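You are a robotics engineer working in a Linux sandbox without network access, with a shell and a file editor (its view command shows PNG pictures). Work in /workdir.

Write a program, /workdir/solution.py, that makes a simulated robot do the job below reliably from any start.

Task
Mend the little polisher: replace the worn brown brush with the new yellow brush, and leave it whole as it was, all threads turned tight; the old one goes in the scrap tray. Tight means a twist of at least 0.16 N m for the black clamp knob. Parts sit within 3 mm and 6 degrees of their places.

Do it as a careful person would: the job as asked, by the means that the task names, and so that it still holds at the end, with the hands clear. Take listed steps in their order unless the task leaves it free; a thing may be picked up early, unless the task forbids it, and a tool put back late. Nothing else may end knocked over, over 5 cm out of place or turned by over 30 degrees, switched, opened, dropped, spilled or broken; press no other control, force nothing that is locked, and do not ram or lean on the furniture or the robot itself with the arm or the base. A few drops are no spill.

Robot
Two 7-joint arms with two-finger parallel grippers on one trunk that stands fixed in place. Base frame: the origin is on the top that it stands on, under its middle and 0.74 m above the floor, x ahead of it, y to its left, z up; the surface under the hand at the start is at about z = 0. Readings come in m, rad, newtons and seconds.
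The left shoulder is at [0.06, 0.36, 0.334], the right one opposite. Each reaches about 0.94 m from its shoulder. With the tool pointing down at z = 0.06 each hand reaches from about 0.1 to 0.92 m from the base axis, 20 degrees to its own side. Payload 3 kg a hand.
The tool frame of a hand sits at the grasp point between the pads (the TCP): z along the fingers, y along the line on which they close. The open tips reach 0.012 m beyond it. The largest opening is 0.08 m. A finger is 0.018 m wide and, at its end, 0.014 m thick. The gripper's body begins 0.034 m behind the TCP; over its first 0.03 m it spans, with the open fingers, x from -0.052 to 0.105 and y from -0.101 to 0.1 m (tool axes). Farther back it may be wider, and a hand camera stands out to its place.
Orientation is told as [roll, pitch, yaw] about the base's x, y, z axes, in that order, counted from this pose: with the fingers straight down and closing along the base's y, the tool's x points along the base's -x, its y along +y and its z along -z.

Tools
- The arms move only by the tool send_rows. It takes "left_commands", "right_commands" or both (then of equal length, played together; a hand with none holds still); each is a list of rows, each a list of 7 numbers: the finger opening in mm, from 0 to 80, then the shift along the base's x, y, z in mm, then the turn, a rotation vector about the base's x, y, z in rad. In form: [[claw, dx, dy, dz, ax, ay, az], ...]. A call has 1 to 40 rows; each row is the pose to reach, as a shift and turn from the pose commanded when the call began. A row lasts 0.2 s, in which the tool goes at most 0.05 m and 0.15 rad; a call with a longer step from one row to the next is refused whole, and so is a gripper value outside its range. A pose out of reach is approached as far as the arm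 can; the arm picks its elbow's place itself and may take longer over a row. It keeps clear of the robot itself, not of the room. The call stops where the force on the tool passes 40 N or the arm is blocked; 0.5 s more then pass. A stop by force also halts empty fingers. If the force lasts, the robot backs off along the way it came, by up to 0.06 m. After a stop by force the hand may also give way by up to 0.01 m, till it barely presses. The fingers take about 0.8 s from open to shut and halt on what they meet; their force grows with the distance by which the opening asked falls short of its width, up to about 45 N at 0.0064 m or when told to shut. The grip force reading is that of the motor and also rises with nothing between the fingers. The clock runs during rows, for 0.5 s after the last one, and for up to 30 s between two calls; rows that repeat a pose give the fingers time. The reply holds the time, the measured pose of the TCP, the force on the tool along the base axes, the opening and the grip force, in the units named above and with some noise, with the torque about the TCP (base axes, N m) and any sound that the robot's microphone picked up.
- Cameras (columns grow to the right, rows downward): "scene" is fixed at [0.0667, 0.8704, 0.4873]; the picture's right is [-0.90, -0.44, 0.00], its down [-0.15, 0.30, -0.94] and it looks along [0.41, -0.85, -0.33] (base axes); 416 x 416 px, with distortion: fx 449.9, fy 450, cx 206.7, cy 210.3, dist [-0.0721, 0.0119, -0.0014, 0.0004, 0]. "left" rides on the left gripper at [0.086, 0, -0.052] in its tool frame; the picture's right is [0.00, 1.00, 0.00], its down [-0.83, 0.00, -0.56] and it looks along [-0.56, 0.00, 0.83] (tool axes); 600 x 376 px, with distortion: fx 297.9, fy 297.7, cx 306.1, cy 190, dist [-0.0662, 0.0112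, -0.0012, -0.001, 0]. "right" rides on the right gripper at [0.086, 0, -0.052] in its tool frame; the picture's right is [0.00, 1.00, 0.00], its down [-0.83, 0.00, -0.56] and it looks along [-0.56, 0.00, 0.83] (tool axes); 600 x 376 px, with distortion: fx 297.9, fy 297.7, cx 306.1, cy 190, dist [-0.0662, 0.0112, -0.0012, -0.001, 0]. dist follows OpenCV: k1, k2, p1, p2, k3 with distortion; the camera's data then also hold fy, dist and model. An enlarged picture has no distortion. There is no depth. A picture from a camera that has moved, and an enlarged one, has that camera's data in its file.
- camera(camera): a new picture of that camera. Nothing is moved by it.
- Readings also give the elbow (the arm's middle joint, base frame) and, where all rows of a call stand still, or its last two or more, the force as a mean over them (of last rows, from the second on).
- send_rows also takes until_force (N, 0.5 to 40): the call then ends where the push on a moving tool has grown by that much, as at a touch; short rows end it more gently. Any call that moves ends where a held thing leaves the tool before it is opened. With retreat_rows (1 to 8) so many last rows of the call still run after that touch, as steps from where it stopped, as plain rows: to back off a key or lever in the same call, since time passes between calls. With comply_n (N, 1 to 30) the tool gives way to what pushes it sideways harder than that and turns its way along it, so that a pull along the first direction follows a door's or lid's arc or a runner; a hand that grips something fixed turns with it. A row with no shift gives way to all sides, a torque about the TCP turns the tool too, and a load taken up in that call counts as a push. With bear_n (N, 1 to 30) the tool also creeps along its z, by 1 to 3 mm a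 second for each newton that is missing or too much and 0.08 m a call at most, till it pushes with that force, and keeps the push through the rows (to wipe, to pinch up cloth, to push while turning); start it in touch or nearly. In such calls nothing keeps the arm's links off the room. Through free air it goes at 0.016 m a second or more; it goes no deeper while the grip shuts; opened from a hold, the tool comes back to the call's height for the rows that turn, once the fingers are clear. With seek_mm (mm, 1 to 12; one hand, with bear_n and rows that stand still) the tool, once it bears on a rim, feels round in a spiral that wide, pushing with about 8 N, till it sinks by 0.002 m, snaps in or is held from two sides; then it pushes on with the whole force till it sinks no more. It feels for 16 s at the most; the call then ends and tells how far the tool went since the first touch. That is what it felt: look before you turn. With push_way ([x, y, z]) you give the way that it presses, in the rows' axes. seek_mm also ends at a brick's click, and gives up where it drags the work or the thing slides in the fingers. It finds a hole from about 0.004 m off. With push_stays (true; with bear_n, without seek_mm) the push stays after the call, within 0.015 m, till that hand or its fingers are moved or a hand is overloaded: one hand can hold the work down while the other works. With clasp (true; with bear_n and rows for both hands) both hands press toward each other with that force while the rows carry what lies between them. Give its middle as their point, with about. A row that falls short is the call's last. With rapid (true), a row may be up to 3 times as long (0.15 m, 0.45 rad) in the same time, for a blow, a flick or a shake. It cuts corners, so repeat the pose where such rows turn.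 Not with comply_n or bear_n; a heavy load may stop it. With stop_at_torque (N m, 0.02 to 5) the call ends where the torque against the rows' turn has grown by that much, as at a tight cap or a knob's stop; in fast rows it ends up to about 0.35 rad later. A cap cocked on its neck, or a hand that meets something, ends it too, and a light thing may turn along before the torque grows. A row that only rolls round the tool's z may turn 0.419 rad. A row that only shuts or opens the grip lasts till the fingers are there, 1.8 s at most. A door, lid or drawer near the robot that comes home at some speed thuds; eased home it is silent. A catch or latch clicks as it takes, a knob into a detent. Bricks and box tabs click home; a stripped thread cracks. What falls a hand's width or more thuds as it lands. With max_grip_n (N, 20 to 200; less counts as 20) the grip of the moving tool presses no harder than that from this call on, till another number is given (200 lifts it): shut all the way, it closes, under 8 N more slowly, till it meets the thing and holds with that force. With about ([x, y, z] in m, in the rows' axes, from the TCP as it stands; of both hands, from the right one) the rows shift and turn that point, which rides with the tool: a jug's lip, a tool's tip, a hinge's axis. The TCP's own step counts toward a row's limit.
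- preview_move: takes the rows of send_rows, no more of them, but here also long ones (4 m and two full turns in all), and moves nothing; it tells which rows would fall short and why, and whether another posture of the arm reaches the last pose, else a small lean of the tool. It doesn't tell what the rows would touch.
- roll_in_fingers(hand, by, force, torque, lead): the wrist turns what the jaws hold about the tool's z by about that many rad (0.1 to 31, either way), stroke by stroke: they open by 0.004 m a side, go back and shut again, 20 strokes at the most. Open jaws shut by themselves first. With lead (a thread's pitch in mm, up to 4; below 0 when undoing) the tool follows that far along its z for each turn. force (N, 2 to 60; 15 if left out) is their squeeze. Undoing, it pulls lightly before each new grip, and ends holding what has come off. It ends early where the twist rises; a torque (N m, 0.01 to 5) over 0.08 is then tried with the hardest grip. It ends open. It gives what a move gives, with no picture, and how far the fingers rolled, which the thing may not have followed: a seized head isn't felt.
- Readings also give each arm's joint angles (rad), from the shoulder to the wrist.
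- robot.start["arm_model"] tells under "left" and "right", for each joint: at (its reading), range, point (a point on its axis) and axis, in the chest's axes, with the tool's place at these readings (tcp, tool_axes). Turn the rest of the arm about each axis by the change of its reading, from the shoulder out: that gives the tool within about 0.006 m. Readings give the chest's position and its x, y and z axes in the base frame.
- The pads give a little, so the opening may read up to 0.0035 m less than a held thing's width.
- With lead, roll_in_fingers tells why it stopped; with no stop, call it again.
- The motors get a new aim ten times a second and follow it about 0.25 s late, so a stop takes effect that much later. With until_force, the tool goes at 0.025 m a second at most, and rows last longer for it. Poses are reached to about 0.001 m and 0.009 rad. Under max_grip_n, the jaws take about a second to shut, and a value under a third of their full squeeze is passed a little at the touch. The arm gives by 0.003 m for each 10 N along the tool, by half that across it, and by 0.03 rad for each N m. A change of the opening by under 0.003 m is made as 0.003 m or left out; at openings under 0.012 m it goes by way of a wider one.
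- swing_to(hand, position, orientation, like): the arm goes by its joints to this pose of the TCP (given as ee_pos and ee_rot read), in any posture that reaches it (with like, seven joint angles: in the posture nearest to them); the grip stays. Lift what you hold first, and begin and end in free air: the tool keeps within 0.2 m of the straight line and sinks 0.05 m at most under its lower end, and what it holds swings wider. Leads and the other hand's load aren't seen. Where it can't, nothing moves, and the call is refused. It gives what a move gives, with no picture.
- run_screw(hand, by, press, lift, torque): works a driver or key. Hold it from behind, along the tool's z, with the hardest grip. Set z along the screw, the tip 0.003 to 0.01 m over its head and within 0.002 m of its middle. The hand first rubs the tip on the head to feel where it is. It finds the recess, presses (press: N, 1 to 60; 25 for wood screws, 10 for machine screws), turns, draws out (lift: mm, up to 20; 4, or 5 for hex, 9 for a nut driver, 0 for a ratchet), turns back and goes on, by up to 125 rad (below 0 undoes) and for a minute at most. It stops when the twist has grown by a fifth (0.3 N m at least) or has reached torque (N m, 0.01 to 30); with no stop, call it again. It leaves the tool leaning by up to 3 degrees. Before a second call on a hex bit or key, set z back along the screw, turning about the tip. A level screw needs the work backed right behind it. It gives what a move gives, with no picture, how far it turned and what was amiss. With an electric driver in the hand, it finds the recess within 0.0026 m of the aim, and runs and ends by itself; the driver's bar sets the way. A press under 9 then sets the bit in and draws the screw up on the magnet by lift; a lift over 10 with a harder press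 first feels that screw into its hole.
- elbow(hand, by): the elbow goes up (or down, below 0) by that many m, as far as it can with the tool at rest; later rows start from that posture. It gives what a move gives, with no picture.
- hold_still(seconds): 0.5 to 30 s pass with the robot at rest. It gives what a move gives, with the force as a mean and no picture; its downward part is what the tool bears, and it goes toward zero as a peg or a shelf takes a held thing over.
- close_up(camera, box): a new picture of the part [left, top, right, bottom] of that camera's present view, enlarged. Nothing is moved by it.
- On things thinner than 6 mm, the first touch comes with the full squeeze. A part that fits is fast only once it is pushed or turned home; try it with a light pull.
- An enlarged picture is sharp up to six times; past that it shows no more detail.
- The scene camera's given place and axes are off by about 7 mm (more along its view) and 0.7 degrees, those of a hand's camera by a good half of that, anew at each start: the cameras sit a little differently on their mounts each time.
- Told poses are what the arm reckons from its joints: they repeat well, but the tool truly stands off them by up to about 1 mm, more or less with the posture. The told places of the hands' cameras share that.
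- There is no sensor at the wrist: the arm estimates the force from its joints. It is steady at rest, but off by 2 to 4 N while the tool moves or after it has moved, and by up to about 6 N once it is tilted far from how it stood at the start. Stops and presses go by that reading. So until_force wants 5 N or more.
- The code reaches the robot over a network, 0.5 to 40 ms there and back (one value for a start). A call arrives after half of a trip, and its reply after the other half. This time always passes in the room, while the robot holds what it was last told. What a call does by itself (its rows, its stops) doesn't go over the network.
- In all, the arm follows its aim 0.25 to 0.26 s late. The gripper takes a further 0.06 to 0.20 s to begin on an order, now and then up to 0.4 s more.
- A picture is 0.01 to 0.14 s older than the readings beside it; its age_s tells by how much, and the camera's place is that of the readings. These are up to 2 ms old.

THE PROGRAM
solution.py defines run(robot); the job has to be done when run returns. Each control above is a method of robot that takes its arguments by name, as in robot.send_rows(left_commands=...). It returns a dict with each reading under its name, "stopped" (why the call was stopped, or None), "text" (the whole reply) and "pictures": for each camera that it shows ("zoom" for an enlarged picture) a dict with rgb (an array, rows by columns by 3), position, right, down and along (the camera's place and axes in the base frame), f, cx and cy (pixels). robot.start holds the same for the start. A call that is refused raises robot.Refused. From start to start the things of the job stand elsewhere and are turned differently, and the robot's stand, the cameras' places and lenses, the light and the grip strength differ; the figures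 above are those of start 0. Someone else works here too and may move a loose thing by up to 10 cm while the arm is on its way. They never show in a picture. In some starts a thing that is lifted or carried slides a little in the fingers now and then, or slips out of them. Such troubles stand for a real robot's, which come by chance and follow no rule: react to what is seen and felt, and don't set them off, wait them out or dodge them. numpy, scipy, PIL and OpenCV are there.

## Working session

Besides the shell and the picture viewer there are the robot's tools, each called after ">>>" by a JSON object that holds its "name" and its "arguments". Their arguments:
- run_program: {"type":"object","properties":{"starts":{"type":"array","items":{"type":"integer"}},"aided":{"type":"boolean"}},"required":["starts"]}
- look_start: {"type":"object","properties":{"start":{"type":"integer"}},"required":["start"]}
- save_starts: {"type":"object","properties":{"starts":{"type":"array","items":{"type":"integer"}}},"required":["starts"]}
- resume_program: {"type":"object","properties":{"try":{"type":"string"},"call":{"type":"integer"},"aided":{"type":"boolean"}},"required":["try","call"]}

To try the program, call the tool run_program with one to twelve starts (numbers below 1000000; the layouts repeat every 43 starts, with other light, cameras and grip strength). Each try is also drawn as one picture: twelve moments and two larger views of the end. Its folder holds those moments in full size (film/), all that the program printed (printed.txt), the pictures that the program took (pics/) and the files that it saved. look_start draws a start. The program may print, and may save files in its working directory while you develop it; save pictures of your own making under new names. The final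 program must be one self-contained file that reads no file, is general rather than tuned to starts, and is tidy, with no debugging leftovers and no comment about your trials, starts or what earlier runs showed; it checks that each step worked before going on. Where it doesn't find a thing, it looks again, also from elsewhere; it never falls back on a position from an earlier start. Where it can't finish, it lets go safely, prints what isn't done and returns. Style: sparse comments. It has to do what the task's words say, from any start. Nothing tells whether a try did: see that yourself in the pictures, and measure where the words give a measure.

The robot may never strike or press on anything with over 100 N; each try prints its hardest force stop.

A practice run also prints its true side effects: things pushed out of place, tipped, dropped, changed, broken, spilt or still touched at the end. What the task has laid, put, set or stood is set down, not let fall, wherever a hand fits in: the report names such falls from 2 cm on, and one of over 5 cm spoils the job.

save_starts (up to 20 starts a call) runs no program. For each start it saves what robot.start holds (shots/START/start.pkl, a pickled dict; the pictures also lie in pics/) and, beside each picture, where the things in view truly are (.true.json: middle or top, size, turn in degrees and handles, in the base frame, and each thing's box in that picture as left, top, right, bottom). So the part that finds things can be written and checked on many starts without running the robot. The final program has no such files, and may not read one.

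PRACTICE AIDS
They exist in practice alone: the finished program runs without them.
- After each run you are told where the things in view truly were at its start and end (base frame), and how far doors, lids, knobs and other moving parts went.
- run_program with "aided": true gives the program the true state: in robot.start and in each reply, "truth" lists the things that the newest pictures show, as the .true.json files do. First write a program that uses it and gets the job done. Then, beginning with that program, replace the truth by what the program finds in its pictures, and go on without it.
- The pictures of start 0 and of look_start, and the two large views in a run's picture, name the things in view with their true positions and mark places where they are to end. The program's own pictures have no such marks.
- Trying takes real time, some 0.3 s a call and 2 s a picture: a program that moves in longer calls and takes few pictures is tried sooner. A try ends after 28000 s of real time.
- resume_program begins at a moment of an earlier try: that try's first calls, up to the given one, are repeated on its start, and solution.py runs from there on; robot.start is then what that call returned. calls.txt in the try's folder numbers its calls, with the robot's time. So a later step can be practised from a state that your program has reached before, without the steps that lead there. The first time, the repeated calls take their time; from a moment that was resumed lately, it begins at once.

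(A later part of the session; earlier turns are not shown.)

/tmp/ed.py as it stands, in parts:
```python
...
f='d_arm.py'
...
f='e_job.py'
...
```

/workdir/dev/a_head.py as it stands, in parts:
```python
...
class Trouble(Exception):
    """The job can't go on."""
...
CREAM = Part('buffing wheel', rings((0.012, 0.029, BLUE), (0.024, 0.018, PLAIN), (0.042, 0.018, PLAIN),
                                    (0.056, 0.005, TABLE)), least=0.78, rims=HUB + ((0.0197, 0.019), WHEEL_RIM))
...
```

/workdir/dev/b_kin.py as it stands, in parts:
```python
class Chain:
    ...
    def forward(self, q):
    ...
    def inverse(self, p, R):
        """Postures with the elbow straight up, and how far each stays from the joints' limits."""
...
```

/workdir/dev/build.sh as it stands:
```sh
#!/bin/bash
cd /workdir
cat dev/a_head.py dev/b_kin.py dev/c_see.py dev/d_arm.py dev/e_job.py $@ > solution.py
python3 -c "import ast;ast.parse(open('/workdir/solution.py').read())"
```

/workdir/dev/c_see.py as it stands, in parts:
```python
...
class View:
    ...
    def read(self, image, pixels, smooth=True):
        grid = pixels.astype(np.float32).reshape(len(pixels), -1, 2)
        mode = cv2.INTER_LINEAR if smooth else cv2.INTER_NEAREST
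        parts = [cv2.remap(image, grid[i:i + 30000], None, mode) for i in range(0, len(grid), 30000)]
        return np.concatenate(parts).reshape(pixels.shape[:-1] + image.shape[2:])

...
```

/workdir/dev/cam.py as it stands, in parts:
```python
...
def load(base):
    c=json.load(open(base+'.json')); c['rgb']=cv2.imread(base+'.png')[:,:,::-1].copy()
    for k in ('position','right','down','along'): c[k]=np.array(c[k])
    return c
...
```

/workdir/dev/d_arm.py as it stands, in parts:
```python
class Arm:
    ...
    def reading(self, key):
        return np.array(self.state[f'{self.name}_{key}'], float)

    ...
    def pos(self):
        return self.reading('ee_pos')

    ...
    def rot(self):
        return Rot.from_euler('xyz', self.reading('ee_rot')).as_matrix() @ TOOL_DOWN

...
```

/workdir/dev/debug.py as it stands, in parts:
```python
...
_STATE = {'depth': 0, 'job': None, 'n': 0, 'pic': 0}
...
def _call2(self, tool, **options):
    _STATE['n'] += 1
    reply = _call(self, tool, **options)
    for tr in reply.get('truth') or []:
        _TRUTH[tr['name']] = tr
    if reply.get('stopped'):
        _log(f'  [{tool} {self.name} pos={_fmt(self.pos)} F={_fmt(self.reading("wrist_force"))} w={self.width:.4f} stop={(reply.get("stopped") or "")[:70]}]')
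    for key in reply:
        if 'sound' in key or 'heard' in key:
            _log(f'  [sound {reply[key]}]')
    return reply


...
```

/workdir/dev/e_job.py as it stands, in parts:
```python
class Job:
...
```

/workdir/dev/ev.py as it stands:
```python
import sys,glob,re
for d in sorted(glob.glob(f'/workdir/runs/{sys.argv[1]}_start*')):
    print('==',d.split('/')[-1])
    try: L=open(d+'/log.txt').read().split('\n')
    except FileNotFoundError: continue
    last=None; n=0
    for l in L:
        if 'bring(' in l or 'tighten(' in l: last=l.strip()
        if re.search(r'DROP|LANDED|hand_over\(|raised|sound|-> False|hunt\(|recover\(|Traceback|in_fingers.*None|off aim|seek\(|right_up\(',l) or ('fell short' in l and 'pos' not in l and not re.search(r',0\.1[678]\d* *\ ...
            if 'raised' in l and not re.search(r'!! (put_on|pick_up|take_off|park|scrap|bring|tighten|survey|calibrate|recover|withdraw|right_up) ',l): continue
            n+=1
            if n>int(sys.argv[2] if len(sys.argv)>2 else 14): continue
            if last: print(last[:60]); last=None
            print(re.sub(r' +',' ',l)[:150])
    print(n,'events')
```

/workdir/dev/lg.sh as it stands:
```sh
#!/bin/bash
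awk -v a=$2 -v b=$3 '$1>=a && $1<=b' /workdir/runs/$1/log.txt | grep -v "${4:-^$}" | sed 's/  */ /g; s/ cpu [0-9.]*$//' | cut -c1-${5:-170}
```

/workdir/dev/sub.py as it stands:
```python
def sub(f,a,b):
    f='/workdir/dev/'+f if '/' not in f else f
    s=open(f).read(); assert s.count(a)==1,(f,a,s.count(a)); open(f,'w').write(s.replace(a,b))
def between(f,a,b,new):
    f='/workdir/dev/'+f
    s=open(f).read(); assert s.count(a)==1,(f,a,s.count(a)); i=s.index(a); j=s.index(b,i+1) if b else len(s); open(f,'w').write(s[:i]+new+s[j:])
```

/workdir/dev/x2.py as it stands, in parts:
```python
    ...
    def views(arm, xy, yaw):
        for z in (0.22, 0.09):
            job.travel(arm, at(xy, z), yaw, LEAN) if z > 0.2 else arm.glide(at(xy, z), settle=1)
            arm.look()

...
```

>>> {"name": "run_program", "arguments": {"starts": [101,102,103,104,105,107,3,9], "aided": true}}

```text
start 101: the program ran to its end; ended at 206 s after 134 calls; force stops 0; side effects: sp knob is still touched; picture: runs/021_start101/film.png
truly, at the start (base frame, m): little polisher middle [0.332, 0.001, 0.085], turned -84.0 degrees; new yellow brush middle [0.112, -0.144, 0.015], turned 176.0 degrees; black shine brush middle [0.332, 0.001, 0.102], turned -84.0 degrees; cream buffing wheel middle [0.332, 0.001, 0.131], turned -84.0 degrees; steel flange middle [0.332, 0.001, 0.152], turned -84.0 degrees; black clamp knob middle [0.332, 0.001, 0.169], turned -84.0 degrees; worn brown brush middle [0.332, 0.001, 0.061], turned -84.0 degrees; scrap tray top [0.26, 0.235, 0.004], turned -90.0 degrees; polisher leaflet middle [0.575, 0.082, 0.133], turned -105.0 degrees; shoelace box middle [0.7, -0.48, 0.05], turned -97.0 degrees
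truly, at the end (base frame, m): little polisher middle [0.332, 0.001, 0.085], turned -84.0 degrees; new yellow brush middle [0.112, -0.144, 0.015], turned 176.0 degrees; black shine brush middle [0.332, 0.001, 0.102], turned -84.0 degrees; cream buffing wheel middle [0.332, 0.001, 0.131], turned -84.0 degrees; steel flange middle [0.332, 0.001, 0.152], turned -84.0 degrees; black clamp knob middle [0.351, -0.075, 0.416], turned 118.0 degrees; worn brown brush middle [0.332, 0.001, 0.061], turned -84.0 degrees; scrap tray top [0.26, 0.235, 0.004], turned -90.0 degrees; polisher leaflet middle [0.575, 0.082, 0.133], turned -105.0 degrees
Stopped: the right arm can't get out of the way. Not done: put the worn brush in the tray, fit the yellow brush, fit the spacer, fit the black brush, fit the buffing wheel, fit the flange, fit the knob, tighten the knob.
calls 134 pics 15 time 205.7 cpu 5

start 102: the program ran to its end; ended at 736 s after 383 calls; force stops 0; side effects: none; picture: runs/021_start102/film.png
truly, at the start (base frame, m): little polisher middle [0.249, -0.143, 0.085], turned -85.0 degrees; new yellow brush middle [0.233, -0.359, 0.015], turned 33.0 degrees; black shine brush middle [0.249, -0.143, 0.102], turned -85.0 degrees; cream buffing wheel middle [0.249, -0.143, 0.131], turned -85.0 degrees; steel flange middle [0.249, -0.143, 0.152], turned -85.0 degrees; black clamp knob middle [0.249, -0.143, 0.169], turned -85.0 degrees; worn brown brush middle [0.249, -0.143, 0.061], turned -85.0 degrees; polisher leaflet middle [0.593, -0.088, 0.133], turned -83.0 degrees
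truly, at the end (base frame, m): little polisher middle [0.249, -0.143, 0.085], turned -86.0 degrees; new yellow brush middle [0.249, -0.143, 0.061], turned 82.0 degrees; black shine brush middle [0.249, -0.143, 0.102], turned 180.0 degrees; cream buffing wheel middle [0.249, -0.143, 0.131], turned -3.0 degrees; steel flange middle [0.248, -0.143, 0.152], turned -78.0 degrees; black clamp knob middle [0.249, -0.143, 0.169], turned 36.0 degrees
The polisher is mended.
calls 383 pics 58 time 736.3 cpu 13

start 103: the program ran to its end; ended at 779 s after 396 calls; force stops 0; side effects: none; picture: runs/021_start103/film.png
truly, at the start (base frame, m): little polisher middle [0.218, -0.116, 0.085], turned -50.0 degrees; new yellow brush middle [0.335, -0.314, 0.015], turned 59.0 degrees; black shine brush middle [0.218, -0.116, 0.102], turned -50.0 degrees; cream buffing wheel middle [0.218, -0.116, 0.131], turned -50.0 degrees; steel flange middle [0.218, -0.116, 0.152], turned -50.0 degrees; black clamp knob middle [0.218, -0.116, 0.169], turned -50.0 degrees; worn brown brush middle [0.218, -0.116, 0.061], turned -50.0 degrees; scrap tray top [0.26, 0.135, 0.004], turned -90.0 degrees; polisher leaflet middle [0.522, 0.017, 0.133], turned -84.0 degrees; leather grease tin middle [0.69, 0.32, 0.018], turned -60.0 degrees; waterproofing spray can middle [0.71, 0.43, 0.095], turned -90.0 degrees
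truly, at the end (base frame, m): little polisher middle [0.218, -0.116, 0.085], turned -50.0 degrees; new yellow brush middle [0.218, -0.117, 0.061], turned 47.0 degrees; black shine brush middle [0.217, -0.117, 0.102], turned -58.0 degrees; cream buffing wheel middle [0.218, -0.117, 0.131], turned -49.0 degrees; steel flange middle [0.218, -0.117, 0.152], turned -45.0 degrees; black clamp knob middle [0.218, -0.116, 0.169], turned -119.0 degrees; worn brown brush middle [0.258, 0.136, 0.019], turned -129.0 degrees; scrap tray top [0.26, 0.135, 0.004], turned -90.0 degrees
The polisher is mended.
calls 396 pics 59 time 779.2 cpu 15

start 104: the program ran to its end; ended at 733 s after 384 calls; force stops 0; side effects: none; picture: runs/021_start104/film.png
truly, at the start (base frame, m): little polisher middle [0.237, -0.153, 0.085], turned -130.0 degrees; new yellow brush middle [0.271, -0.361, 0.015], turned 84.0 degrees; black shine brush middle [0.237, -0.153, 0.102], turned -130.0 degrees; cream buffing wheel middle [0.237, -0.153, 0.131], turned -130.0 degrees; steel flange middle [0.237, -0.153, 0.152], turned -130.0 degrees; black clamp knob middle [0.237, -0.153, 0.169], turned -130.0 degrees; worn brown brush middle [0.237, -0.153, 0.061], turned -130.0 degrees; scrap tray top [0.26, 0.085, 0.004], turned -90.0 degrees; polisher leaflet middle [0.595, -0.017, 0.133], turned -92.0 degrees
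truly, at the end (base frame, m): little polisher middle [0.237, -0.153, 0.085], turned -130.0 degrees; new yellow brush middle [0.237, -0.153, 0.061], turned 132.0 degrees; black shine brush middle [0.237, -0.153, 0.102], turned -82.0 degrees; cream buffing wheel middle [0.237, -0.153, 0.131], turned -141.0 degrees; steel flange middle [0.237, -0.153, 0.152], turned -91.0 degrees; black clamp knob middle [0.237, -0.153, 0.169], turned -7.0 degrees
The polisher is mended.
calls 384 pics 58 time 733.4 cpu 12

start 105: the program ran to its end; ended at 732 s after 386 calls; force stops 0; side effects: none; picture: runs/021_start105/film.png
truly, at the start (base frame, m): little polisher middle [0.273, -0.072, 0.085], turned -131.0 degrees; new yellow brush middle [0.32, -0.293, 0.015], turned -33.0 degrees; black shine brush middle [0.273, -0.072, 0.102], turned -131.0 degrees; cream buffing wheel middle [0.273, -0.072, 0.131], turned -131.0 degrees; steel flange middle [0.273, -0.072, 0.152], turned -131.0 degrees; black clamp knob middle [0.273, -0.072, 0.169], turned -131.0 degrees; worn brown brush middle [0.273, -0.072, 0.061], turned -131.0 degrees; scrap tray top [0.26, 0.235, 0.004], turned -90.0 degrees; polisher leaflet middle [0.571, -0.063, 0.133], turned -88.0 degrees; leather grease tin middle [0.69, 0.42, 0.018], turned -60.0 degrees; shoelace box middle [0.7, -0.48, 0.05], turned -97.0 degrees; waterproofing spray can middle [0.71, 0.53, 0.095], turned -90.0 degrees
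truly, at the end (base frame, m): little polisher middle [0.273, -0.072, 0.085], turned -132.0 degrees; new yellow brush middle [0.272, -0.073, 0.061], turned -29.0 degrees; black shine brush middle [0.273, -0.072, 0.102], turned -134.0 degrees; cream buffing wheel middle [0.273, -0.072, 0.131], turned -148.0 degrees; steel flange middle [0.273, -0.072, 0.152], turned -148.0 degrees; black clamp knob middle [0.273, -0.072, 0.169], turned 163.0 degrees; worn brown brush middle [0.255, 0.234, 0.019], turned 166.0 degrees; scrap tray top [0.26, 0.235, 0.004], turned -90.0 degrees
The polisher is mended.
calls 386 pics 58 time 731.7 cpu 12

start 107: the program ran to its end; ended at 724 s after 421 calls; force stops 0; side effects: none; picture: runs/021_start107/film.png
truly, at the start (base frame, m): little polisher middle [0.176, -0.078, 0.085], turned -68.0 degrees; new yellow brush middle [0.303, -0.303, 0.015], turned 81.0 degrees; black shine brush middle [0.176, -0.078, 0.102], turned -68.0 degrees; cream buffing wheel middle [0.176, -0.078, 0.131], turned -68.0 degrees; steel flange middle [0.176, -0.078, 0.152], turned -68.0 degrees; black clamp knob middle [0.176, -0.078, 0.169], turned -68.0 degrees; worn brown brush middle [0.176, -0.078, 0.061], turned -68.0 degrees; scrap tray top [0.26, 0.135, 0.004], turned -90.0 degrees; polisher leaflet middle [0.515, -0.224, 0.133], turned -80.0 degrees
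truly, at the end (base frame, m): little polisher middle [0.176, -0.078, 0.085], turned -68.0 degrees; new yellow brush middle [0.176, -0.078, 0.061], turned 24.0 degrees; black shine brush middle [0.176, -0.078, 0.102], turned 47.0 degrees; cream buffing wheel middle [0.176, -0.078, 0.131], turned -62.0 degrees; steel flange middle [0.176, -0.078, 0.152], turned -8.0 degrees; black clamp knob middle [0.3, -0.025, 0.01], turned 177.0 degrees; worn brown brush middle [0.256, 0.134, 0.019], turned -93.0 degrees; scrap tray top [0.26, 0.135, 0.004], turned -90.0 degrees
Stopped: the knob has tumbled out of reach. Not done: fit the knob, tighten the knob.
calls 421 pics 88 time 724.3 cpu 16

start 3: the program ran to its end; ended at 880 s after 424 calls; force stops 0; side effects: none; picture: runs/021_start3/film.png
truly, at the start (base frame, m): little polisher middle [0.142, -0.166, 0.085], turned -115.0 degrees; new yellow brush middle [0.356, -0.241, 0.015], turned 16.0 degrees; black shine brush middle [0.142, -0.166, 0.102], turned -115.0 degrees; cream buffing wheel middle [0.142, -0.166, 0.131], turned -115.0 degrees; steel flange middle [0.142, -0.166, 0.152], turned -115.0 degrees; black clamp knob middle [0.142, -0.166, 0.169], turned -115.0 degrees; scrap tray top [0.26, 0.035, 0.004], turned -90.0 degrees; polisher leaflet middle [0.585, -0.09, 0.133], turned -104.0 degrees
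truly, at the end (base frame, m): little polisher middle [0.141, -0.165, 0.085], turned -119.0 degrees; new yellow brush middle [0.141, -0.165, 0.061], turned -9.0 degrees; black shine brush middle [0.141, -0.165, 0.102], turned -59.0 degrees; cream buffing wheel middle [0.14, -0.165, 0.131], turned -20.0 degrees; steel flange middle [0.14, -0.165, 0.152], turned -129.0 degrees; black clamp knob middle [0.141, -0.165, 0.169], turned 172.0 degrees; worn brown brush middle [0.258, 0.035, 0.019], turned 140.0 degrees; scrap tray top [0.26, 0.035, 0.004], turned -90.0 degrees
The polisher is mended.
calls 424 pics 64 time 879.5 cpu 13

start 9: the program ran to its end; ended at 837 s after 451 calls; force stops 0; side effects: none; picture: runs/021_start9/film.png
truly, at the start (base frame, m): little polisher middle [0.33, -0.022, 0.085], turned -156.0 degrees; new yellow brush middle [0.281, -0.275, 0.015], turned 156.0 degrees; black shine brush middle [0.33, -0.022, 0.102], turned -156.0 degrees; cream buffing wheel middle [0.33, -0.022, 0.131], turned -156.0 degrees; steel flange middle [0.33, -0.022, 0.152], turned -156.0 degrees; black clamp knob middle [0.33, -0.022, 0.169], turned -156.0 degrees; worn brown brush middle [0.33, -0.022, 0.061], turned -156.0 degrees; scrap tray top [0.26, 0.235, 0.004], turned -90.0 degrees; polisher leaflet middle [0.602, 0.05, 0.133], turned -86.0 degrees; waterproofing spray can middle [0.71, 0.53, 0.095], turned -90.0 degrees; leather grease tin middle [0.69, 0.42, 0.018], turned -60.0 degrees
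truly, at the end (base frame, m): little polisher middle [0.33, -0.022, 0.085], turned -156.0 degrees; new yellow brush middle [0.33, -0.022, 0.061], turned 163.0 degrees; black shine brush middle [0.33, -0.022, 0.102], turned 47.0 degrees; cream buffing wheel middle [0.33, -0.022, 0.131], turned 152.0 degrees; steel flange middle [0.33, -0.022, 0.152], turned -170.0 degrees; black clamp knob middle [0.33, -0.022, 0.169], turned 138.0 degrees; worn brown brush middle [0.256, 0.235, 0.019], turned 142.0 degrees; scrap tray top [0.26, 0.235, 0.004], turned -90.0 degrees
The polisher is mended.
calls 451 pics 68 time 837.4 cpu 13
```

```bash
cd /workdir; python3 dev/ev.py 021 10 | grep -v "off aim" | cut -c1-175
```

```text
== 021_start101
60.2 #39  bring(knob,None)
 190.8 #116 [fell short right at [0.2888,0.008 ,0.2201] yaw -0.70 wanted [0.175,0. ,0.054] rot 1.60 q [-0.504, 1.721, 1.845, 2.447,-1.456, 1.868,-3.64
 192.2 #118 [swing_to right pos=[0.289 ,0.0072,0.3406] F=[-1. ,-0.4, 1.1] w=0.0374 stop=refused: it found no way there; nothing moved]
 192.9 #120 [swing_to right pos=[0.2891,0.0071,0.3401] F=[-1.3,-0.4, 1.4] w=0.0374 stop=refused: it found no way there; nothing moved]
 195.8 #121 [fell short right at [ 0.3443,-0.0571, 0.4206] yaw -0.76 wanted [ 0.1241,-0.5912, 0.42 ] rot 0.89 q [-0.384, 1.726, 2.361, 2.159,-1.168, 2
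 195.8 #121 !! park raised Trouble the right arm can't get out of the way line 616
 195.8 #121 !! bring raised Trouble the right arm can't get out of the way line 616
 197.3 #122 [fell short right at [ 0.3431,-0.0573, 0.4197] yaw -0.76 wanted [ 0.425,-0.2 , 0.054] rot 1.06 q [-0.384, 1.721, 2.36 , 2.162,-1.168, 2.25
 198.1 #124 [swing_to right pos=[ 0.3432,-0.0573, 0.4197] F=[-1.3, 1.8,-0.1] w=0.0374 stop=refused: it found no way there; nothing moved]
 198.8 #126 [swing_to right pos=[ 0.3432,-0.0573, 0.4197] F=[-1.1, 1.9,-0.1] w=0.0374 stop=refused: it found no way there; nothing moved]
 200.4 #127 [fell short right at [ 0.3468,-0.0635, 0.4205] yaw -0.77 wanted [ 0.1241,-0.5912, 0.42 ] rot 0.89 q [-0.398, 1.73 , 2.365, 2.161,-1.157, 2
16 events
== 021_start102
261.6 #149 bring(black brush,None)
 282.6 #157 [send_rows left pos=[0.4248,0.2252,0.0735] F=[-0.8,-2.2,-1.5] w=0.0210 stop=stopped in row 5 (left hand): the held thing left the tool; th
 282.6 #157 !! park raised Slip <<run_path>.Arm object at 0x7f204bd45010> line 556
 282.6 #157 recover(black brush,left,[0.4248,0.2252,0.0735])
 290.3 #159 hunt(left,black brush,[0.4248,0.2252,0.0735])
568.5 #310  tighten()
 669.4 #371 [send_rows left pos=[ 0.2494,-0.143 , 0.1737] F=[-0.8,-1.4,-0.7] w=0.0377 stop=stopped in row 5 (left hand): the torque grew by the amount
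5 events
== 021_start103
260.5 #152 bring(black brush,None)
 285.2 #161 [fell short left at [ 0.3238,-0.2109, 0.2194] yaw -1.10 wanted [ 0.475 ,-0.3 , 0.0738] rot 1.90 q [ 0.967, 1.262, 0.686, 0.417,-0.527, 2.3
 286.8 #162 [fell short left at [ 0.3226,-0.2096, 0.2316] yaw -1.10 wanted [ 0.3238,-0.2109, 0.34 ] rot 0.00 q [ 0.963, 1.232, 0.67 , 0.44 ,-0.501, 2.
 286.8 #163 [swing_to left pos=[ 0.3226,-0.2096, 0.2316] F=[ 0.9, 1. ,-1.5] w=0.0307 stop=refused: it found no way there; nothing moved]
 287.8 #164 [fell short left at [ 0.3211,-0.2074, 0.2496] yaw -1.10 wanted [ 0.3226,-0.2096, 0.34 ] rot 0.00 q [ 0.984, 1.171, 0.529, 0.473,-0.374, 2.
 293.8 #165 !! park raised Again the way is blocked line 608
408.9 #220 bring(spacer,polisher)
 418.5 #224 [fell short left at [ 0.3509,-0.2004, 0.1817] yaw -1.69 wanted [ 0.3513,-0.2003, 0.077 ] rot 0.00 q [ 0.663, 1.388, 1.408, 0.948,-1.426, 2
 424.9 #226 !! pick_up raised Again the way is blocked line 608
502.2 #266 bring(buffing wheel,polisher)
8 events
== 021_start104
519.1 #291 bring(knob,polisher)
 557.2 #309 [send_rows left pos=[ 0.2358,-0.1517, 0.1798] F=[ 1.3,-1.3, 1.8] w=0.0382 stop=stopped in row 2 (left hand): it sank and bears again, or i
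 557.2 #309 seek(left) -> None cpu 0.0
2 events
== 021_start105
0 events
== 021_start107
391.2 #212 bring(spacer,polisher)
 406.0 #221 grasp(left,spacer,0.0290) -> False cpu 0.0
 406.0 #221 !! pick_up raised Again line 1081
 409.2 #223 !! pick_up raised Again line 1064
 436.8 #240 in_fingers(right) -> None cpu 0.1
 436.8 #240 !! put_on raised Again line 1158
 469.1 #262 in_fingers(right) -> None cpu 0.1
 469.1 #262 !! put_on raised Again line 1158
 501.6 #284 in_fingers(right) -> None cpu 0.1
19 events
== 021_start3
62.1 #39  bring(knob,None)
 68.9 #43 [fell short left at [ 0.1423,-0.1656, 0.3197] yaw 0.07 wanted [ 0.1421,-0.166 , 0.22 ] rot 1.58 q [-0.586,-0.332, 1.702, 2.028, 0.874, 1.457
354.8 #197 bring(yellow brush,polisher)
399.8 #219 bring(spacer,polisher)
 411.0 #227 grasp(right,spacer,0.0290) -> False cpu 0.0
 411.0 #227 !! pick_up raised Again line 1081
 413.9 #229 !! pick_up raised Again line 1064
448.4 #249 bring(black brush,polisher)
 463.4 #258 [send_rows right pos=[0.2251,0.2254,0.0638] F=[-2.3,-0.5,-0.8] w=0.0212 stop=stopped in row 4 (right hand): the held thing left the tool; 
 463.4 #258 !! pick_up raised Slip <<run_path>.Arm object at 0x7fdf8f7d6350> line 556
 463.4 #258 recover(black brush,right,[0.2251,0.2254,0.0638])
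18 events
== 021_start9
60.2 #39  bring(knob,None)
 194.3 #123 find(yellow brush,(view16),[ 0.28 ,-0.272, 0. ],(0.1200,0.1200)) -> False spot=[ 0.28 ,-0.272, 0. ] err_mm=[-1. 3.] cpu 0.0
194.3 #123 bring(flange,None)
 208.5 #130 [send_rows left pos=[ 0.3316,-0.0231, 0.2203] F=[-1.8, 1.8,-0.3] w=0.0163 stop=stopped in row 5 (left hand): the held thing left the tool;
 208.5 #130 !! park raised Slip <<run_path>.Arm object at 0x7eff1029d010> line 556
 208.5 #130 recover(flange,left,[ 0.3316,-0.0231, 0.2203])
244.1 #151 bring(buffing wheel,None)
 260.3 #158 [send_rows left pos=[ 0.3302,-0.0212, 0.2121] F=[-1.2, 1.4, 0.5] w=0.0215 stop=stopped in row 7 (left hand): the held thing left the tool;
 260.3 #158 !! take_off raised Slip <<run_path>.Arm object at 0x7eff1029d010> line 556
 260.3 #158 recover(buffing wheel,left,[ 0.3302,-0.0212, 0.2121])
369.4 #209 bring(worn brush,scrap tray)
 372.4 #211 find(spacer,(view27),[0.1258,0.0999,0. ],(0.1200,0.1200)) -> False spot=[0.1258,0.0999,0. ] err_mm=[-0.2 -0.1] cpu 0.0
402.1 #225 bring(yellow brush,polisher)
 420.6 #237 find(spacer,(view34),[0.1258,0.0999,0. ],(0.1200,0.1200)) -> False spot=[0.1258,0.0999,0. ] err_mm=[-0.2 -0.1] cpu 0.0
484.1 #268 bring(black brush,polisher)
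21 events
```

```bash
cd /workdir && dev/lg.sh 021_start101 55 191 "fit(\|grasp(" 200 | head -24; sed -n 44,50p runs/021_start101/calls.txt | cut -c1-200; python3 - <<'E'
import pickle
V=pickle.load(open('/workdir/runs/021_start101/views.pkl','rb')); print(V[-1].keys())
E
```

```text
 56.0 #33 find(polisher,(view11),[ 0.3315, 0.001 ,-1.4747],(0.1300,0.1300)) -> True spot=[ 0.3286, 0.002 ,-1.475 ] err_mm=[-3.4 1. ]
 60.2 #39 mount_by_part((view12,view13,view14),[ 0.0855, 0. ,-0.0498,-0.4701,-0.4666, 1.5261],wheel,[0.3286,0.002 ,0.116 ]) -> ([ 0.0858,-0.0005,-0.0493,-0.4769,-0.4695, 1.5213],[0.3321,0.0014],0.9375
 60.2 #39 calibrate -> None spot=[ 0.3321, 0.0014,-1.475 ] err_mm=[0.1 0.4]
 60.2 #39 bring(knob,None)
 60.2 #39 choose(knob,None) -> (right,0.0000,None)
 60.2 #39 take_off(right,knob)
 61.6 #40 reach_spindle(right,knob)
 61.6 #40 travel(right,[0.3321,0.0014,0.22 ],2.2751,0.7854)
 70.5 #43 measure_spindle(view15) -> True spot=[ 0.3316, 0.0008,-1.475 ] err_mm=[-0.4 -0.2]
 70.5 #43 reach_spindle -> 0.9251
 70.5 #43 straddle(right,knob,0.9251,0.1590)
 70.5 #43 travel(right,[0.3316,0.0008,0.22 ],0.9251,0.0000)
 175.7 #112 spin(right,[ 0.3316, 0.0008,-1.475 ],36) -> True
 185.6 #113 [roll_in_fingers right pos=[0.3317,0.0016,0.1866] F=[ 0.9, 0.9,-0.9] w=0.0374 stop=it has come off its thread and is still held]
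 185.6 #113 roll(right,-12) -> (it has come off its thread and is still held,4.7120)
 186.5 #114 lift(right,0.1920)
 187.2 #115 park(right)
 187.2 #115 parking(right,knob) -> ([0.175,0. ,0. ],0.9000)
 187.2 #115 set_down(right,[0.175,0. ,0. ],0.0000,0.9000)
 187.2 #115 travel(right,[0.175,0. ,0.054],0.9000,-0.0020)
 190.8 #116 [fell short right at [0.2888,0.008 ,0.2201] yaw -0.70 wanted [0.175,0. ,0.054] rot 1.60 q [-0.504, 1.721, 1.845, 2.447,-1.456, 1.868,-3.643]]
44 75.6 s send_rows
45 78.0 s send_rows
46 79.1 s send_rows
47 79.8 s send_rows
48 81.4 s send_rows
49 82.7 s send_rows
50 84.8 s send_rows
dict_keys(['no', 'n', 'arm', 'picture', 'pos', 'rot', 'mount', 'width', 'held', 'truth'])
```

View /workdir/runs/021_start101/film.png

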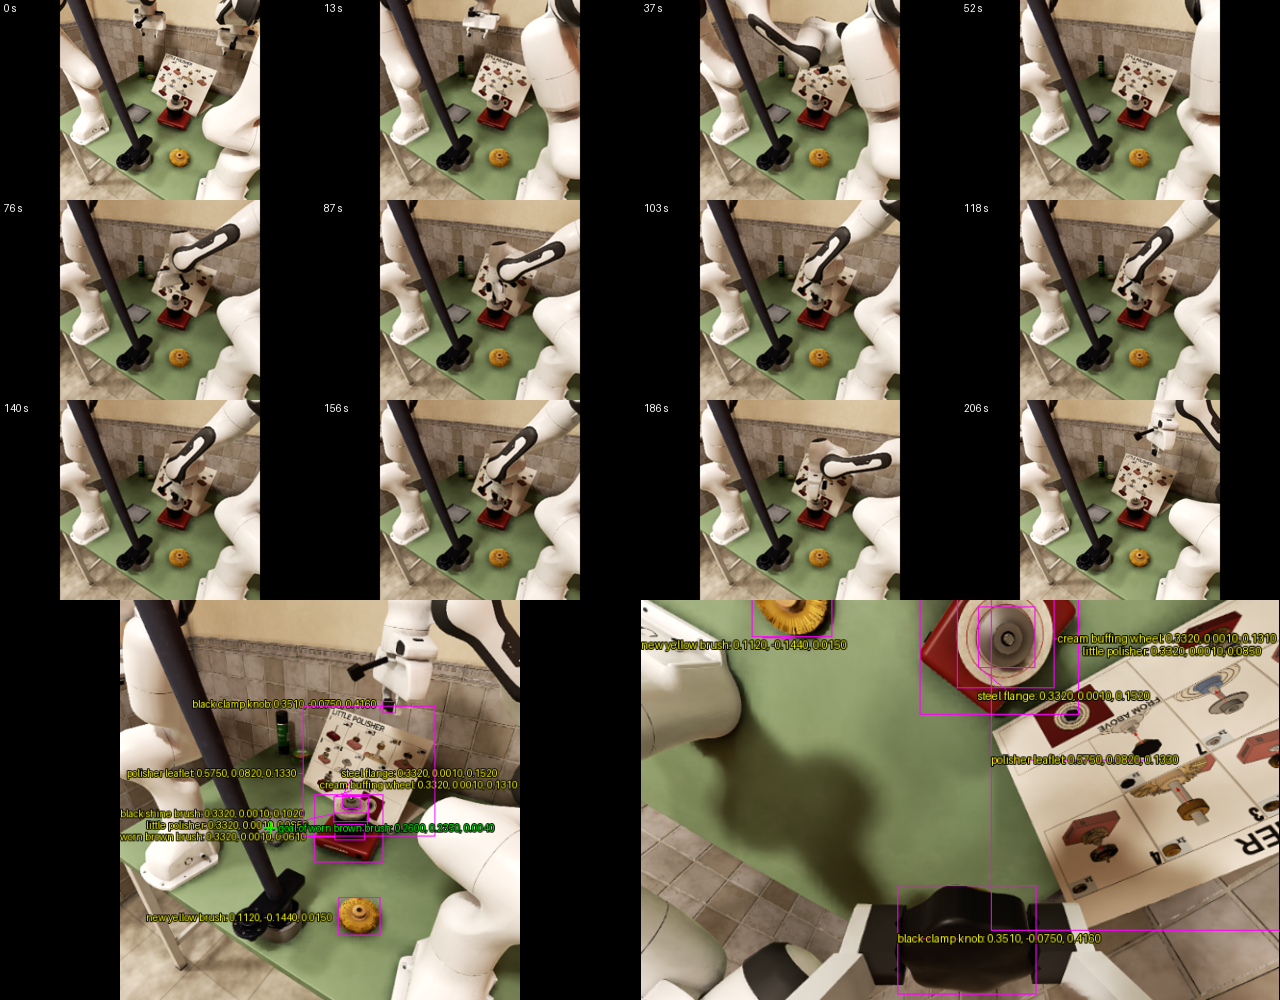

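```bash
cd /workdir && python3 - <<'E'
exec(open('/workdir/dev/sub.py').read())
sub('debug.py',"""    if reply.get('stopped'):
""","""    if tool != 'camera' and 'time_s' in reply:
        _q = self.chain.inverse(self.pos[None], self.rot[None])[0]
        _e = self.chain.forward(_q)[2][0, 3]
        with open('q.txt', 'a') as f:
            f.write(f"{reply['time_s']:.1f} #{_STATE['n']} {tool[:5]} {self.name} {np.round(self.pos, 2)} yaw {np.arctan2(-self.rot[0, 1], self.rot[1, 1]):.2f} q {np.round(self.reading('joint angles'), 2)} elbow {np.round(self.reading('elbow'), 2)} plan {np.round(_e, 2)} off {np.linalg.norm(self.reading('elbow') - _e):.2f}\\n")
    if reply.get('stopped'):
""")
E
cat > /tmp/stop.py <<'E'


_bring = Job.bring


def _bring2(self, part, goal):
    if part is CREAM:
        raise Trouble('test')
    _bring(self, part, goal)


Job.bring = _bring2
E
dev/build.sh dev/debug.py /tmp/stop.py; dev/lg.sh 021_start107 430 437 "off aim" | tail -5;  dev/lg.sh 021_start107 690 725 "off aim" | tail -12; python3 dev/ev.py 021 30 | grep -A30 "start107" | grep -v "off aim" | cut -c1-100 | sed -n 10,24p
```

```text
 436.8 #240 !! put_on raised Again line 1158
 436.8 #240 park(right)
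 436.8 #240 parking(right,spacer) -> ([ 0.275,-0.2 , 0. ],-0.6000)
 436.8 #240 set_down(right,[ 0.275,-0.2 , 0. ],0.0000,-0.6000)
 436.8 #240 travel(right,[ 0.275,-0.2 , 0.057],-0.6000,0.7854)
 695.9 #409 [send_rows right pos=[ 0.1756,-0.0783, 0.1635] F=[0.8,0.9,3.4] w=0.0243 stop=stopped in row 5 (right hand): the force on the tool changed by as muc]
 698.9 #411 bring(knob,polisher)
 704.8 #413 choose(knob,polisher) -> (left,0.0000,polisher)
 704.8 #413 pick_up(left,knob,0.0000)
 704.8 #413 travel(left,[ 0.2992,-0.0242, 0.22 ],-2.3636,0.0000)
 716.2 #417 find(knob,(view87),[ 0.2992,-0.0242, 0. ],(0.1300,0.1300)) -> True spot=[ 0.3004,-0.0242, 0. ] err_mm=[0.4 0.8]
 718.3 #419 fit(view88,knob,[ 0.3004,-0.0242, 0.014 ],(0.0070,0.0070,0,0,0,0.5300)) -> ([0.0008,0.0006,0. ,0. ,0. ,0.4658],0.4167)
 718.3 #419 fit(view88,knob,[ 0.3004,-0.0242, 0.014 ],(0.0070,0.0070,0,0,0,0)) -> ([-0.0052, 0.008 , 0. , 0. , 0. , 0. ],0.2500)
 718.3 #419 measure_part(view88,knob) -> knob spot=[ 0.304 ,-0.0217,-1.3083] err_mm=[4. 3.3]
 718.3 #419 !! pick_up raised Trouble the knob has tumbled out of reach line 1074
 718.3 #419 !! bring raised Trouble the knob has tumbled out of reach line 1074
 718.3 #419 withdraw()
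 501.6 #284 in_fingers(right) -> None cpu 0.1
 501.6 #284 !! put_on raised Again line 1158
 534.0 #306 in_fingers(right) -> None cpu 0.1
 534.0 #306 !! put_on raised Again line 1158
 566.4 #328 in_fingers(right) -> None cpu 0.1
 566.4 #328 !! put_on raised Again line 1158
698.9 #411 bring(knob,polisher)
 718.3 #419 !! pick_up raised Trouble the knob has tumbled out of reach line 1074
 718.3 #419 !! bring raised Trouble the knob has tumbled out of reach line 1074
19 events
== 021_start3
62.1 #39  bring(knob,None)
 68.9 #43 [fell short left at [ 0.1423,-0.1656, 0.3197] yaw 0.07 wanted [ 0.1421,-0.166 , 0.22 ] rot
354.8 #197 bring(yellow brush,polisher)
399.8 #219 bring(spacer,polisher)
```

>>> {"name": "run_program", "arguments": {"starts": [101], "aided": true}}

```text
start 101: the program ran to its end; ended at 208 s after 134 calls; force stops 0; side effects: sp knob is still touched; picture: runs/022_start101/film.png
truly, at the start (base frame, m): little polisher middle [0.332, 0.001, 0.085], turned -84.0 degrees; new yellow brush middle [0.112, -0.144, 0.015], turned 176.0 degrees; black shine brush middle [0.332, 0.001, 0.102], turned -84.0 degrees; cream buffing wheel middle [0.332, 0.001, 0.131], turned -84.0 degrees; steel flange middle [0.332, 0.001, 0.152], turned -84.0 degrees; black clamp knob middle [0.332, 0.001, 0.169], turned -84.0 degrees; worn brown brush middle [0.332, 0.001, 0.061], turned -84.0 degrees; scrap tray top [0.26, 0.235, 0.004], turned -90.0 degrees; polisher leaflet middle [0.575, 0.082, 0.133], turned -105.0 degrees; shoelace box middle [0.7, -0.48, 0.05], turned -97.0 degrees
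truly, at the end (base frame, m): little polisher middle [0.332, 0.001, 0.085], turned -84.0 degrees; new yellow brush middle [0.112, -0.144, 0.015], turned 176.0 degrees; black shine brush middle [0.332, 0.001, 0.102], turned -84.0 degrees; cream buffing wheel middle [0.332, 0.001, 0.131], turned -84.0 degrees; steel flange middle [0.332, 0.001, 0.152], turned -84.0 degrees; black clamp knob middle [0.352, -0.079, 0.416], turned 114.0 degrees; worn brown brush middle [0.332, 0.001, 0.061], turned -84.0 degrees; scrap tray top [0.26, 0.235, 0.004], turned -90.0 degrees; polisher leaflet middle [0.575, 0.082, 0.133], turned -105.0 degrees
Stopped: the right arm can't get out of the way. Not done: put the worn brush in the tray, fit the yellow brush, fit the spacer, fit the black brush, fit the buffing wheel, fit the flange, fit the knob, tighten the knob.
calls 134 pics 15 time 208.2 cpu 7
```

```bash
cd /workdir && awk 'NR>=17 && (NR<=42 || NR>=92)' runs/022_start101/q.txt | sed 's/  */ /g; s/\[ /[/g; s/ \]/]/g' | cut -c1-150 | head -44; python3 - <<'E'
import pickle,numpy as np
s=pickle.load(open('/workdir/shots/0/start.pkl','rb'))
for a in ('left','right'): print(np.round(s['arm_model'][a]['range'],2).tolist())
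E
```

```text
41.3 #25 send_ left [0.33 0. 0.28] yaw -2.27 q [-0.12 -0.05 1.3 2.29 -0.66 1.33 -0.79] elbow [0.08 0.28 0.65] plan [0.09 0.29 0.65] off 0.01
42.9 #27 send_ left [0.33 0. 0.22] yaw -2.28 q [-0.02 0.28 1.23 2.29 -0.92 1.42 -0.55] elbow [0.17 0.28 0.63] plan [0.1 0.26 0.64] off 0.08
44.7 #29 send_ left [0.33 0. 0.34] yaw -2.28 q [-0.04 -0.28 1.16 2.24 -0.48 1.35 -1.02] elbow [0.01 0.28 0.65] plan [0.08 0.31 0.66] off 0.08
47.7 #30 swing left [0.12 0.59 0.42] yaw 1.30 q [-1.3 -0.46 0. 2.31 0. 2.08 -0.] elbow [0.04 0.29 0.65] plan [0.04 0.3 0.65] off 0.00
52.6 #31 send_ right [0.43 -0.34 0.37] yaw -0.86 q [-0.89 -0.24 0.62 2.2 0.53 1.84 0.49] elbow [0.09 -0.32 0.66] plan [0.08 -0.36 0.66] off 0.04
56.5 #32 send_ right [0.33 0. 0.34] yaw -0.57 q [-0.5 -0.3 1.06 2.25 0.92 1.58 0.8] elbow [0.05 -0.27 0.65] plan [0.09 -0.34 0.66] off 0.08
57.7 #34 send_ right [0.33 0. 0.34] yaw -0.57 q [-0.5 -0.31 1.05 2.25 0.92 1.58 0.8] elbow [0.04 -0.27 0.65] plan [0.09 -0.34 0.66] off 0.08
59.3 #36 send_ right [0.33 0. 0.28] yaw -0.57 q [-0.56 -0.15 1.2 2.33 0.88 1.37 0.76] elbow [0.08 -0.28 0.65] plan [0.11 -0.32 0.65] off 0.04
60.8 #38 send_ right [0.33 0. 0.21] yaw -0.57 q [-0.54 0.15 1.23 2.4 0.7 1.08 0.82] elbow [0.16 -0.33 0.64] plan [0.14 -0.3 0.65] off 0.04
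62.2 #40 send_ right [0.33 0. 0.21] yaw -0.57 q [-0.54 0.15 1.23 2.4 0.7 1.08 0.82] elbow [0.16 -0.33 0.64] plan [0.14 -0.3 0.65] off 0.04
67.2 #41 send_ right [0.33 0. 0.22] yaw 1.10 q [0.03 0.64 1.09 1.88 -0.45 1.8 0.27] elbow [0.28 -0.28 0.56] plan [0.16 -0.21 0.6] off 0.14
71.1 #42 send_ right [0.33 0. 0.22] yaw 2.28 q [-0.14 0.49 1.41 2.26 -1.04 1.6 -0.46] elbow [0.23 -0.3 0.61] plan [0.1 -0.26 0.64] off 0.14
76.1 #44 send_ right [0.33 0. 0.22] yaw 0.92 q [-0.84 0.55 1.77 2.48 -0.71 0.91 0.52] elbow [0.22 -0.42 0.61] plan [0.09 -0.32 0.66] off 0.17
78.5 #45 send_ right [0.33 0. 0.17] yaw 0.92 q [-0.68 0.49 1.55 2.51 -0.75 0.78 0.53] elbow [0.23 -0.39 0.61] plan [0.11 -0.3 0.65] off 0.16
79.7 #46 send_ right [0.33 0. 0.17] yaw 0.92 q [-0.68 0.49 1.55 2.51 -0.75 0.78 0.53] elbow [0.23 -0.39 0.61] plan [0.11 -0.3 0.65] off 0.16
80.4 #47 send_ right [0.33 0. 0.17] yaw 0.92 q [-0.68 0.49 1.55 2.51 -0.75 0.78 0.53] elbow [0.23 -0.39 0.61] plan [0.11 -0.3 0.65] off 0.16
81.9 #48 send_ right [0.33 0. 0.17] yaw -0.48 q [-0.71 0.17 1.61 2.54 -0.3 0.62 1.62] elbow [0.15 -0.33 0.65] plan [0.11 -0.3 0.65] off 0.06
83.2 #49 send_ right [0.33 0. 0.17] yaw -0.47 q [-0.71 0.17 1.6 2.54 -0.3 0.62 1.61] elbow [0.15 -0.33 0.65] plan [0.11 -0.3 0.65] off 0.06
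85.4 #50 send_ right [0.33 0. 0.17] yaw 2.33 q [-0.67 0.8 1.57 2.47 -1.03 1. -0.69] elbow [0.29 -0.44 0.55] plan [0.11 -0.3 0.65] off 0.25
86.5 #51 send_ right [0.33 0. 0.17] yaw 2.33 q [-0.67 0.8 1.57 2.47 -1.03 1. -0.69] elbow [0.29 -0.44 0.55] plan [0.11 -0.3 0.65] off 0.25
87.2 #52 send_ right [0.33 0. 0.17] yaw 2.33 q [-0.67 0.8 1.57 2.47 -1.03 1. -0.69] elbow [0.29 -0.44 0.55] plan [0.11 -0.3 0.65] off 0.25
89.3 #53 send_ right [0.33 0. 0.17] yaw -0.48 q [-0.71 0.18 1.6 2.54 -0.31 0.63 1.62] elbow [0.16 -0.33 0.64] plan [0.11 -0.3 0.65] off 0.06
90.7 #54 send_ right [0.33 0. 0.17] yaw -0.48 q [-0.71 0.18 1.6 2.54 -0.31 0.62 1.62] elbow [0.16 -0.33 0.64] plan [0.11 -0.3 0.65] off 0.06
92.8 #55 send_ right [0.33 0. 0.17] yaw 2.33 q [-0.67 0.81 1.57 2.47 -1.04 1. -0.68] elbow [0.29 -0.44 0.55] plan [0.11 -0.3 0.65] off 0.25
93.9 #56 send_ right [0.33 0. 0.17] yaw 2.33 q [-0.67 0.81 1.57 2.47 -1.04 1. -0.68] elbow [0.29 -0.44 0.55] plan [0.11 -0.3 0.65] off 0.25
94.7 #57 send_ right [0.33 0. 0.17] yaw 2.33 q [-0.67 0.81 1.57 2.47 -1.04 1. -0.68] elbow [0.29 -0.44 0.55] plan [0.11 -0.3 0.65] off 0.25
169.8 #107 send_ right [0.33 0. 0.18] yaw 2.33 q [-0.68 0.88 1.6 2.46 -1.08 1.07 -0.66] elbow [0.3 -0.45 0.54] plan [0.1 -0.3 0.65] off 0.27
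171.9 #108 send_ right [0.33 0. 0.18] yaw -0.48 q [-0.74 0.29 1.63 2.53 -0.46 0.69 1.74] elbow [0.18 -0.36 0.64] plan [0.1 -0.3 0.65] off 0.09
173.3 #109 send_ right [0.33 0. 0.18] yaw -0.48 q [-0.74 0.29 1.63 2.53 -0.46 0.69 1.74] elbow [0.18 -0.36 0.64] plan [0.1 -0.3 0.65] off 0.09
175.2 #110 send_ right [0.33 0. 0.18] yaw 1.93 q [-0.68 0.82 1.6 2.47 -1.03 1.02 -0.29] elbow [0.29 -0.44 0.55] plan [0.1 -0.3 0.65] off 0.25
176.3 #111 send_ right [0.33 0. 0.18] yaw 1.93 q [-0.68 0.81 1.6 2.47 -1.03 1.02 -0.29] elbow [0.29 -0.44 0.55] plan [0.1 -0.3 0.65] off 0.25
177.8 #112 send_ right [0.33 0. 0.18] yaw 0.32 q [-0.71 0.48 1.6 2.51 -0.71 0.78 1.11] elbow [0.22 -0.39 0.61] plan [0.1 -0.3 0.65] off 0.15
187.7 #113 roll_ right [0.33 0. 0.19] yaw -1.24 q [-0.66 1.18 1.65 2.44 -1.25 1.32 -3.29] elbow [0.34 -0.47 0.46] plan [0.1 -0.3 0.65] off 0.35
188.6 #114 send_ right [0.33 0. 0.19] yaw -1.24 q [-0.66 1.18 1.65 2.44 -1.25 1.32 -3.29] elbow [0.34 -0.47 0.46] plan [0.1 -0.3 0.65] off 0.35
189.4 #115 send_ right [0.33 0. 0.19] yaw -1.24 q [-0.67 1.18 1.67 2.44 -1.24 1.33 -3.29] elbow [0.34 -0.47 0.46] plan [0.1 -0.31 0.65] off 0.35
193.0 #116 send_ right [0.29 0.01 0.22] yaw -0.71 q [-0.51 1.72 1.84 2.45 -1.46 1.86 -3.64] elbow [0.37 -0.45 0.31] plan [0.07 -0.34 0.66] off 0.47
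194.3 #117 send_ right [0.29 0.01 0.34] yaw -0.71 q [-0.44 1.54 2.09 2.3 -1.19 1.92 -3.63] elbow [0.38 -0.43 0.38] plan [0.04 -0.39 0.66] off 0.43
195.0 #119 send_ right [0.29 0.01 0.34] yaw -0.70 q [-0.44 1.54 2.09 2.3 -1.19 1.92 -3.64] elbow [0.38 -0.43 0.38] plan [0.04 -0.39 0.66] off 0.43
198.0 #121 send_ right [0.34 -0.06 0.42] yaw -0.76 q [-0.39 1.72 2.36 2.16 -1.16 2.25 -3.64] elbow [0.38 -0.43 0.34] plan [0.01 -0.41 0.65] off 0.48
199.6 #122 send_ right [0.34 -0.06 0.42] yaw -0.76 q [-0.39 1.72 2.36 2.16 -1.16 2.24 -3.64] elbow [0.38 -0.43 0.34] plan [0.01 -0.41 0.65] off 0.48
200.3 #123 send_ right [0.34 -0.06 0.42] yaw -0.76 q [-0.39 1.72 2.36 2.16 -1.16 2.24 -3.64] elbow [0.38 -0.43 0.34] plan [0.01 -0.41 0.65] off 0.48
201.1 #125 send_ right [0.34 -0.06 0.42] yaw -0.76 q [-0.39 1.72 2.36 2.16 -1.16 2.24 -3.64] elbow [0.38 -0.43 0.34] plan [0.01 -0.41 0.65] off 0.48
202.7 #127 send_ right [0.35 -0.06 0.42] yaw -0.77 q [-0.4 1.73 2.36 2.16 -1.15 2.25 -3.64] elbow [0.38 -0.43 0.34] plan [0.01 -0.41 0.65] off 0.48
203.9 #128 send_ right [0.34 -0.06 0.41] yaw -0.78 q [-0.44 1.72 2.33 2.19 -1.15 2.22 -3.64] elbow [0.38 -0.44 0.34] plan [0.01 -0.41 0.65] off 0.48
[[-2.86, 2.86], [-1.73, 1.73], [-2.86, 2.86], [0.1, 3.04], [-2.86, 2.86], [-0.58, 3.12], [-3.65, 2.08]]
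[[-2.86, 2.86], [-1.73, 1.73], [-2.86, 2.86], [0.1, 3.04], [-2.86, 2.86], [-0.58, 3.12], [-3.65, 2.08]]
```

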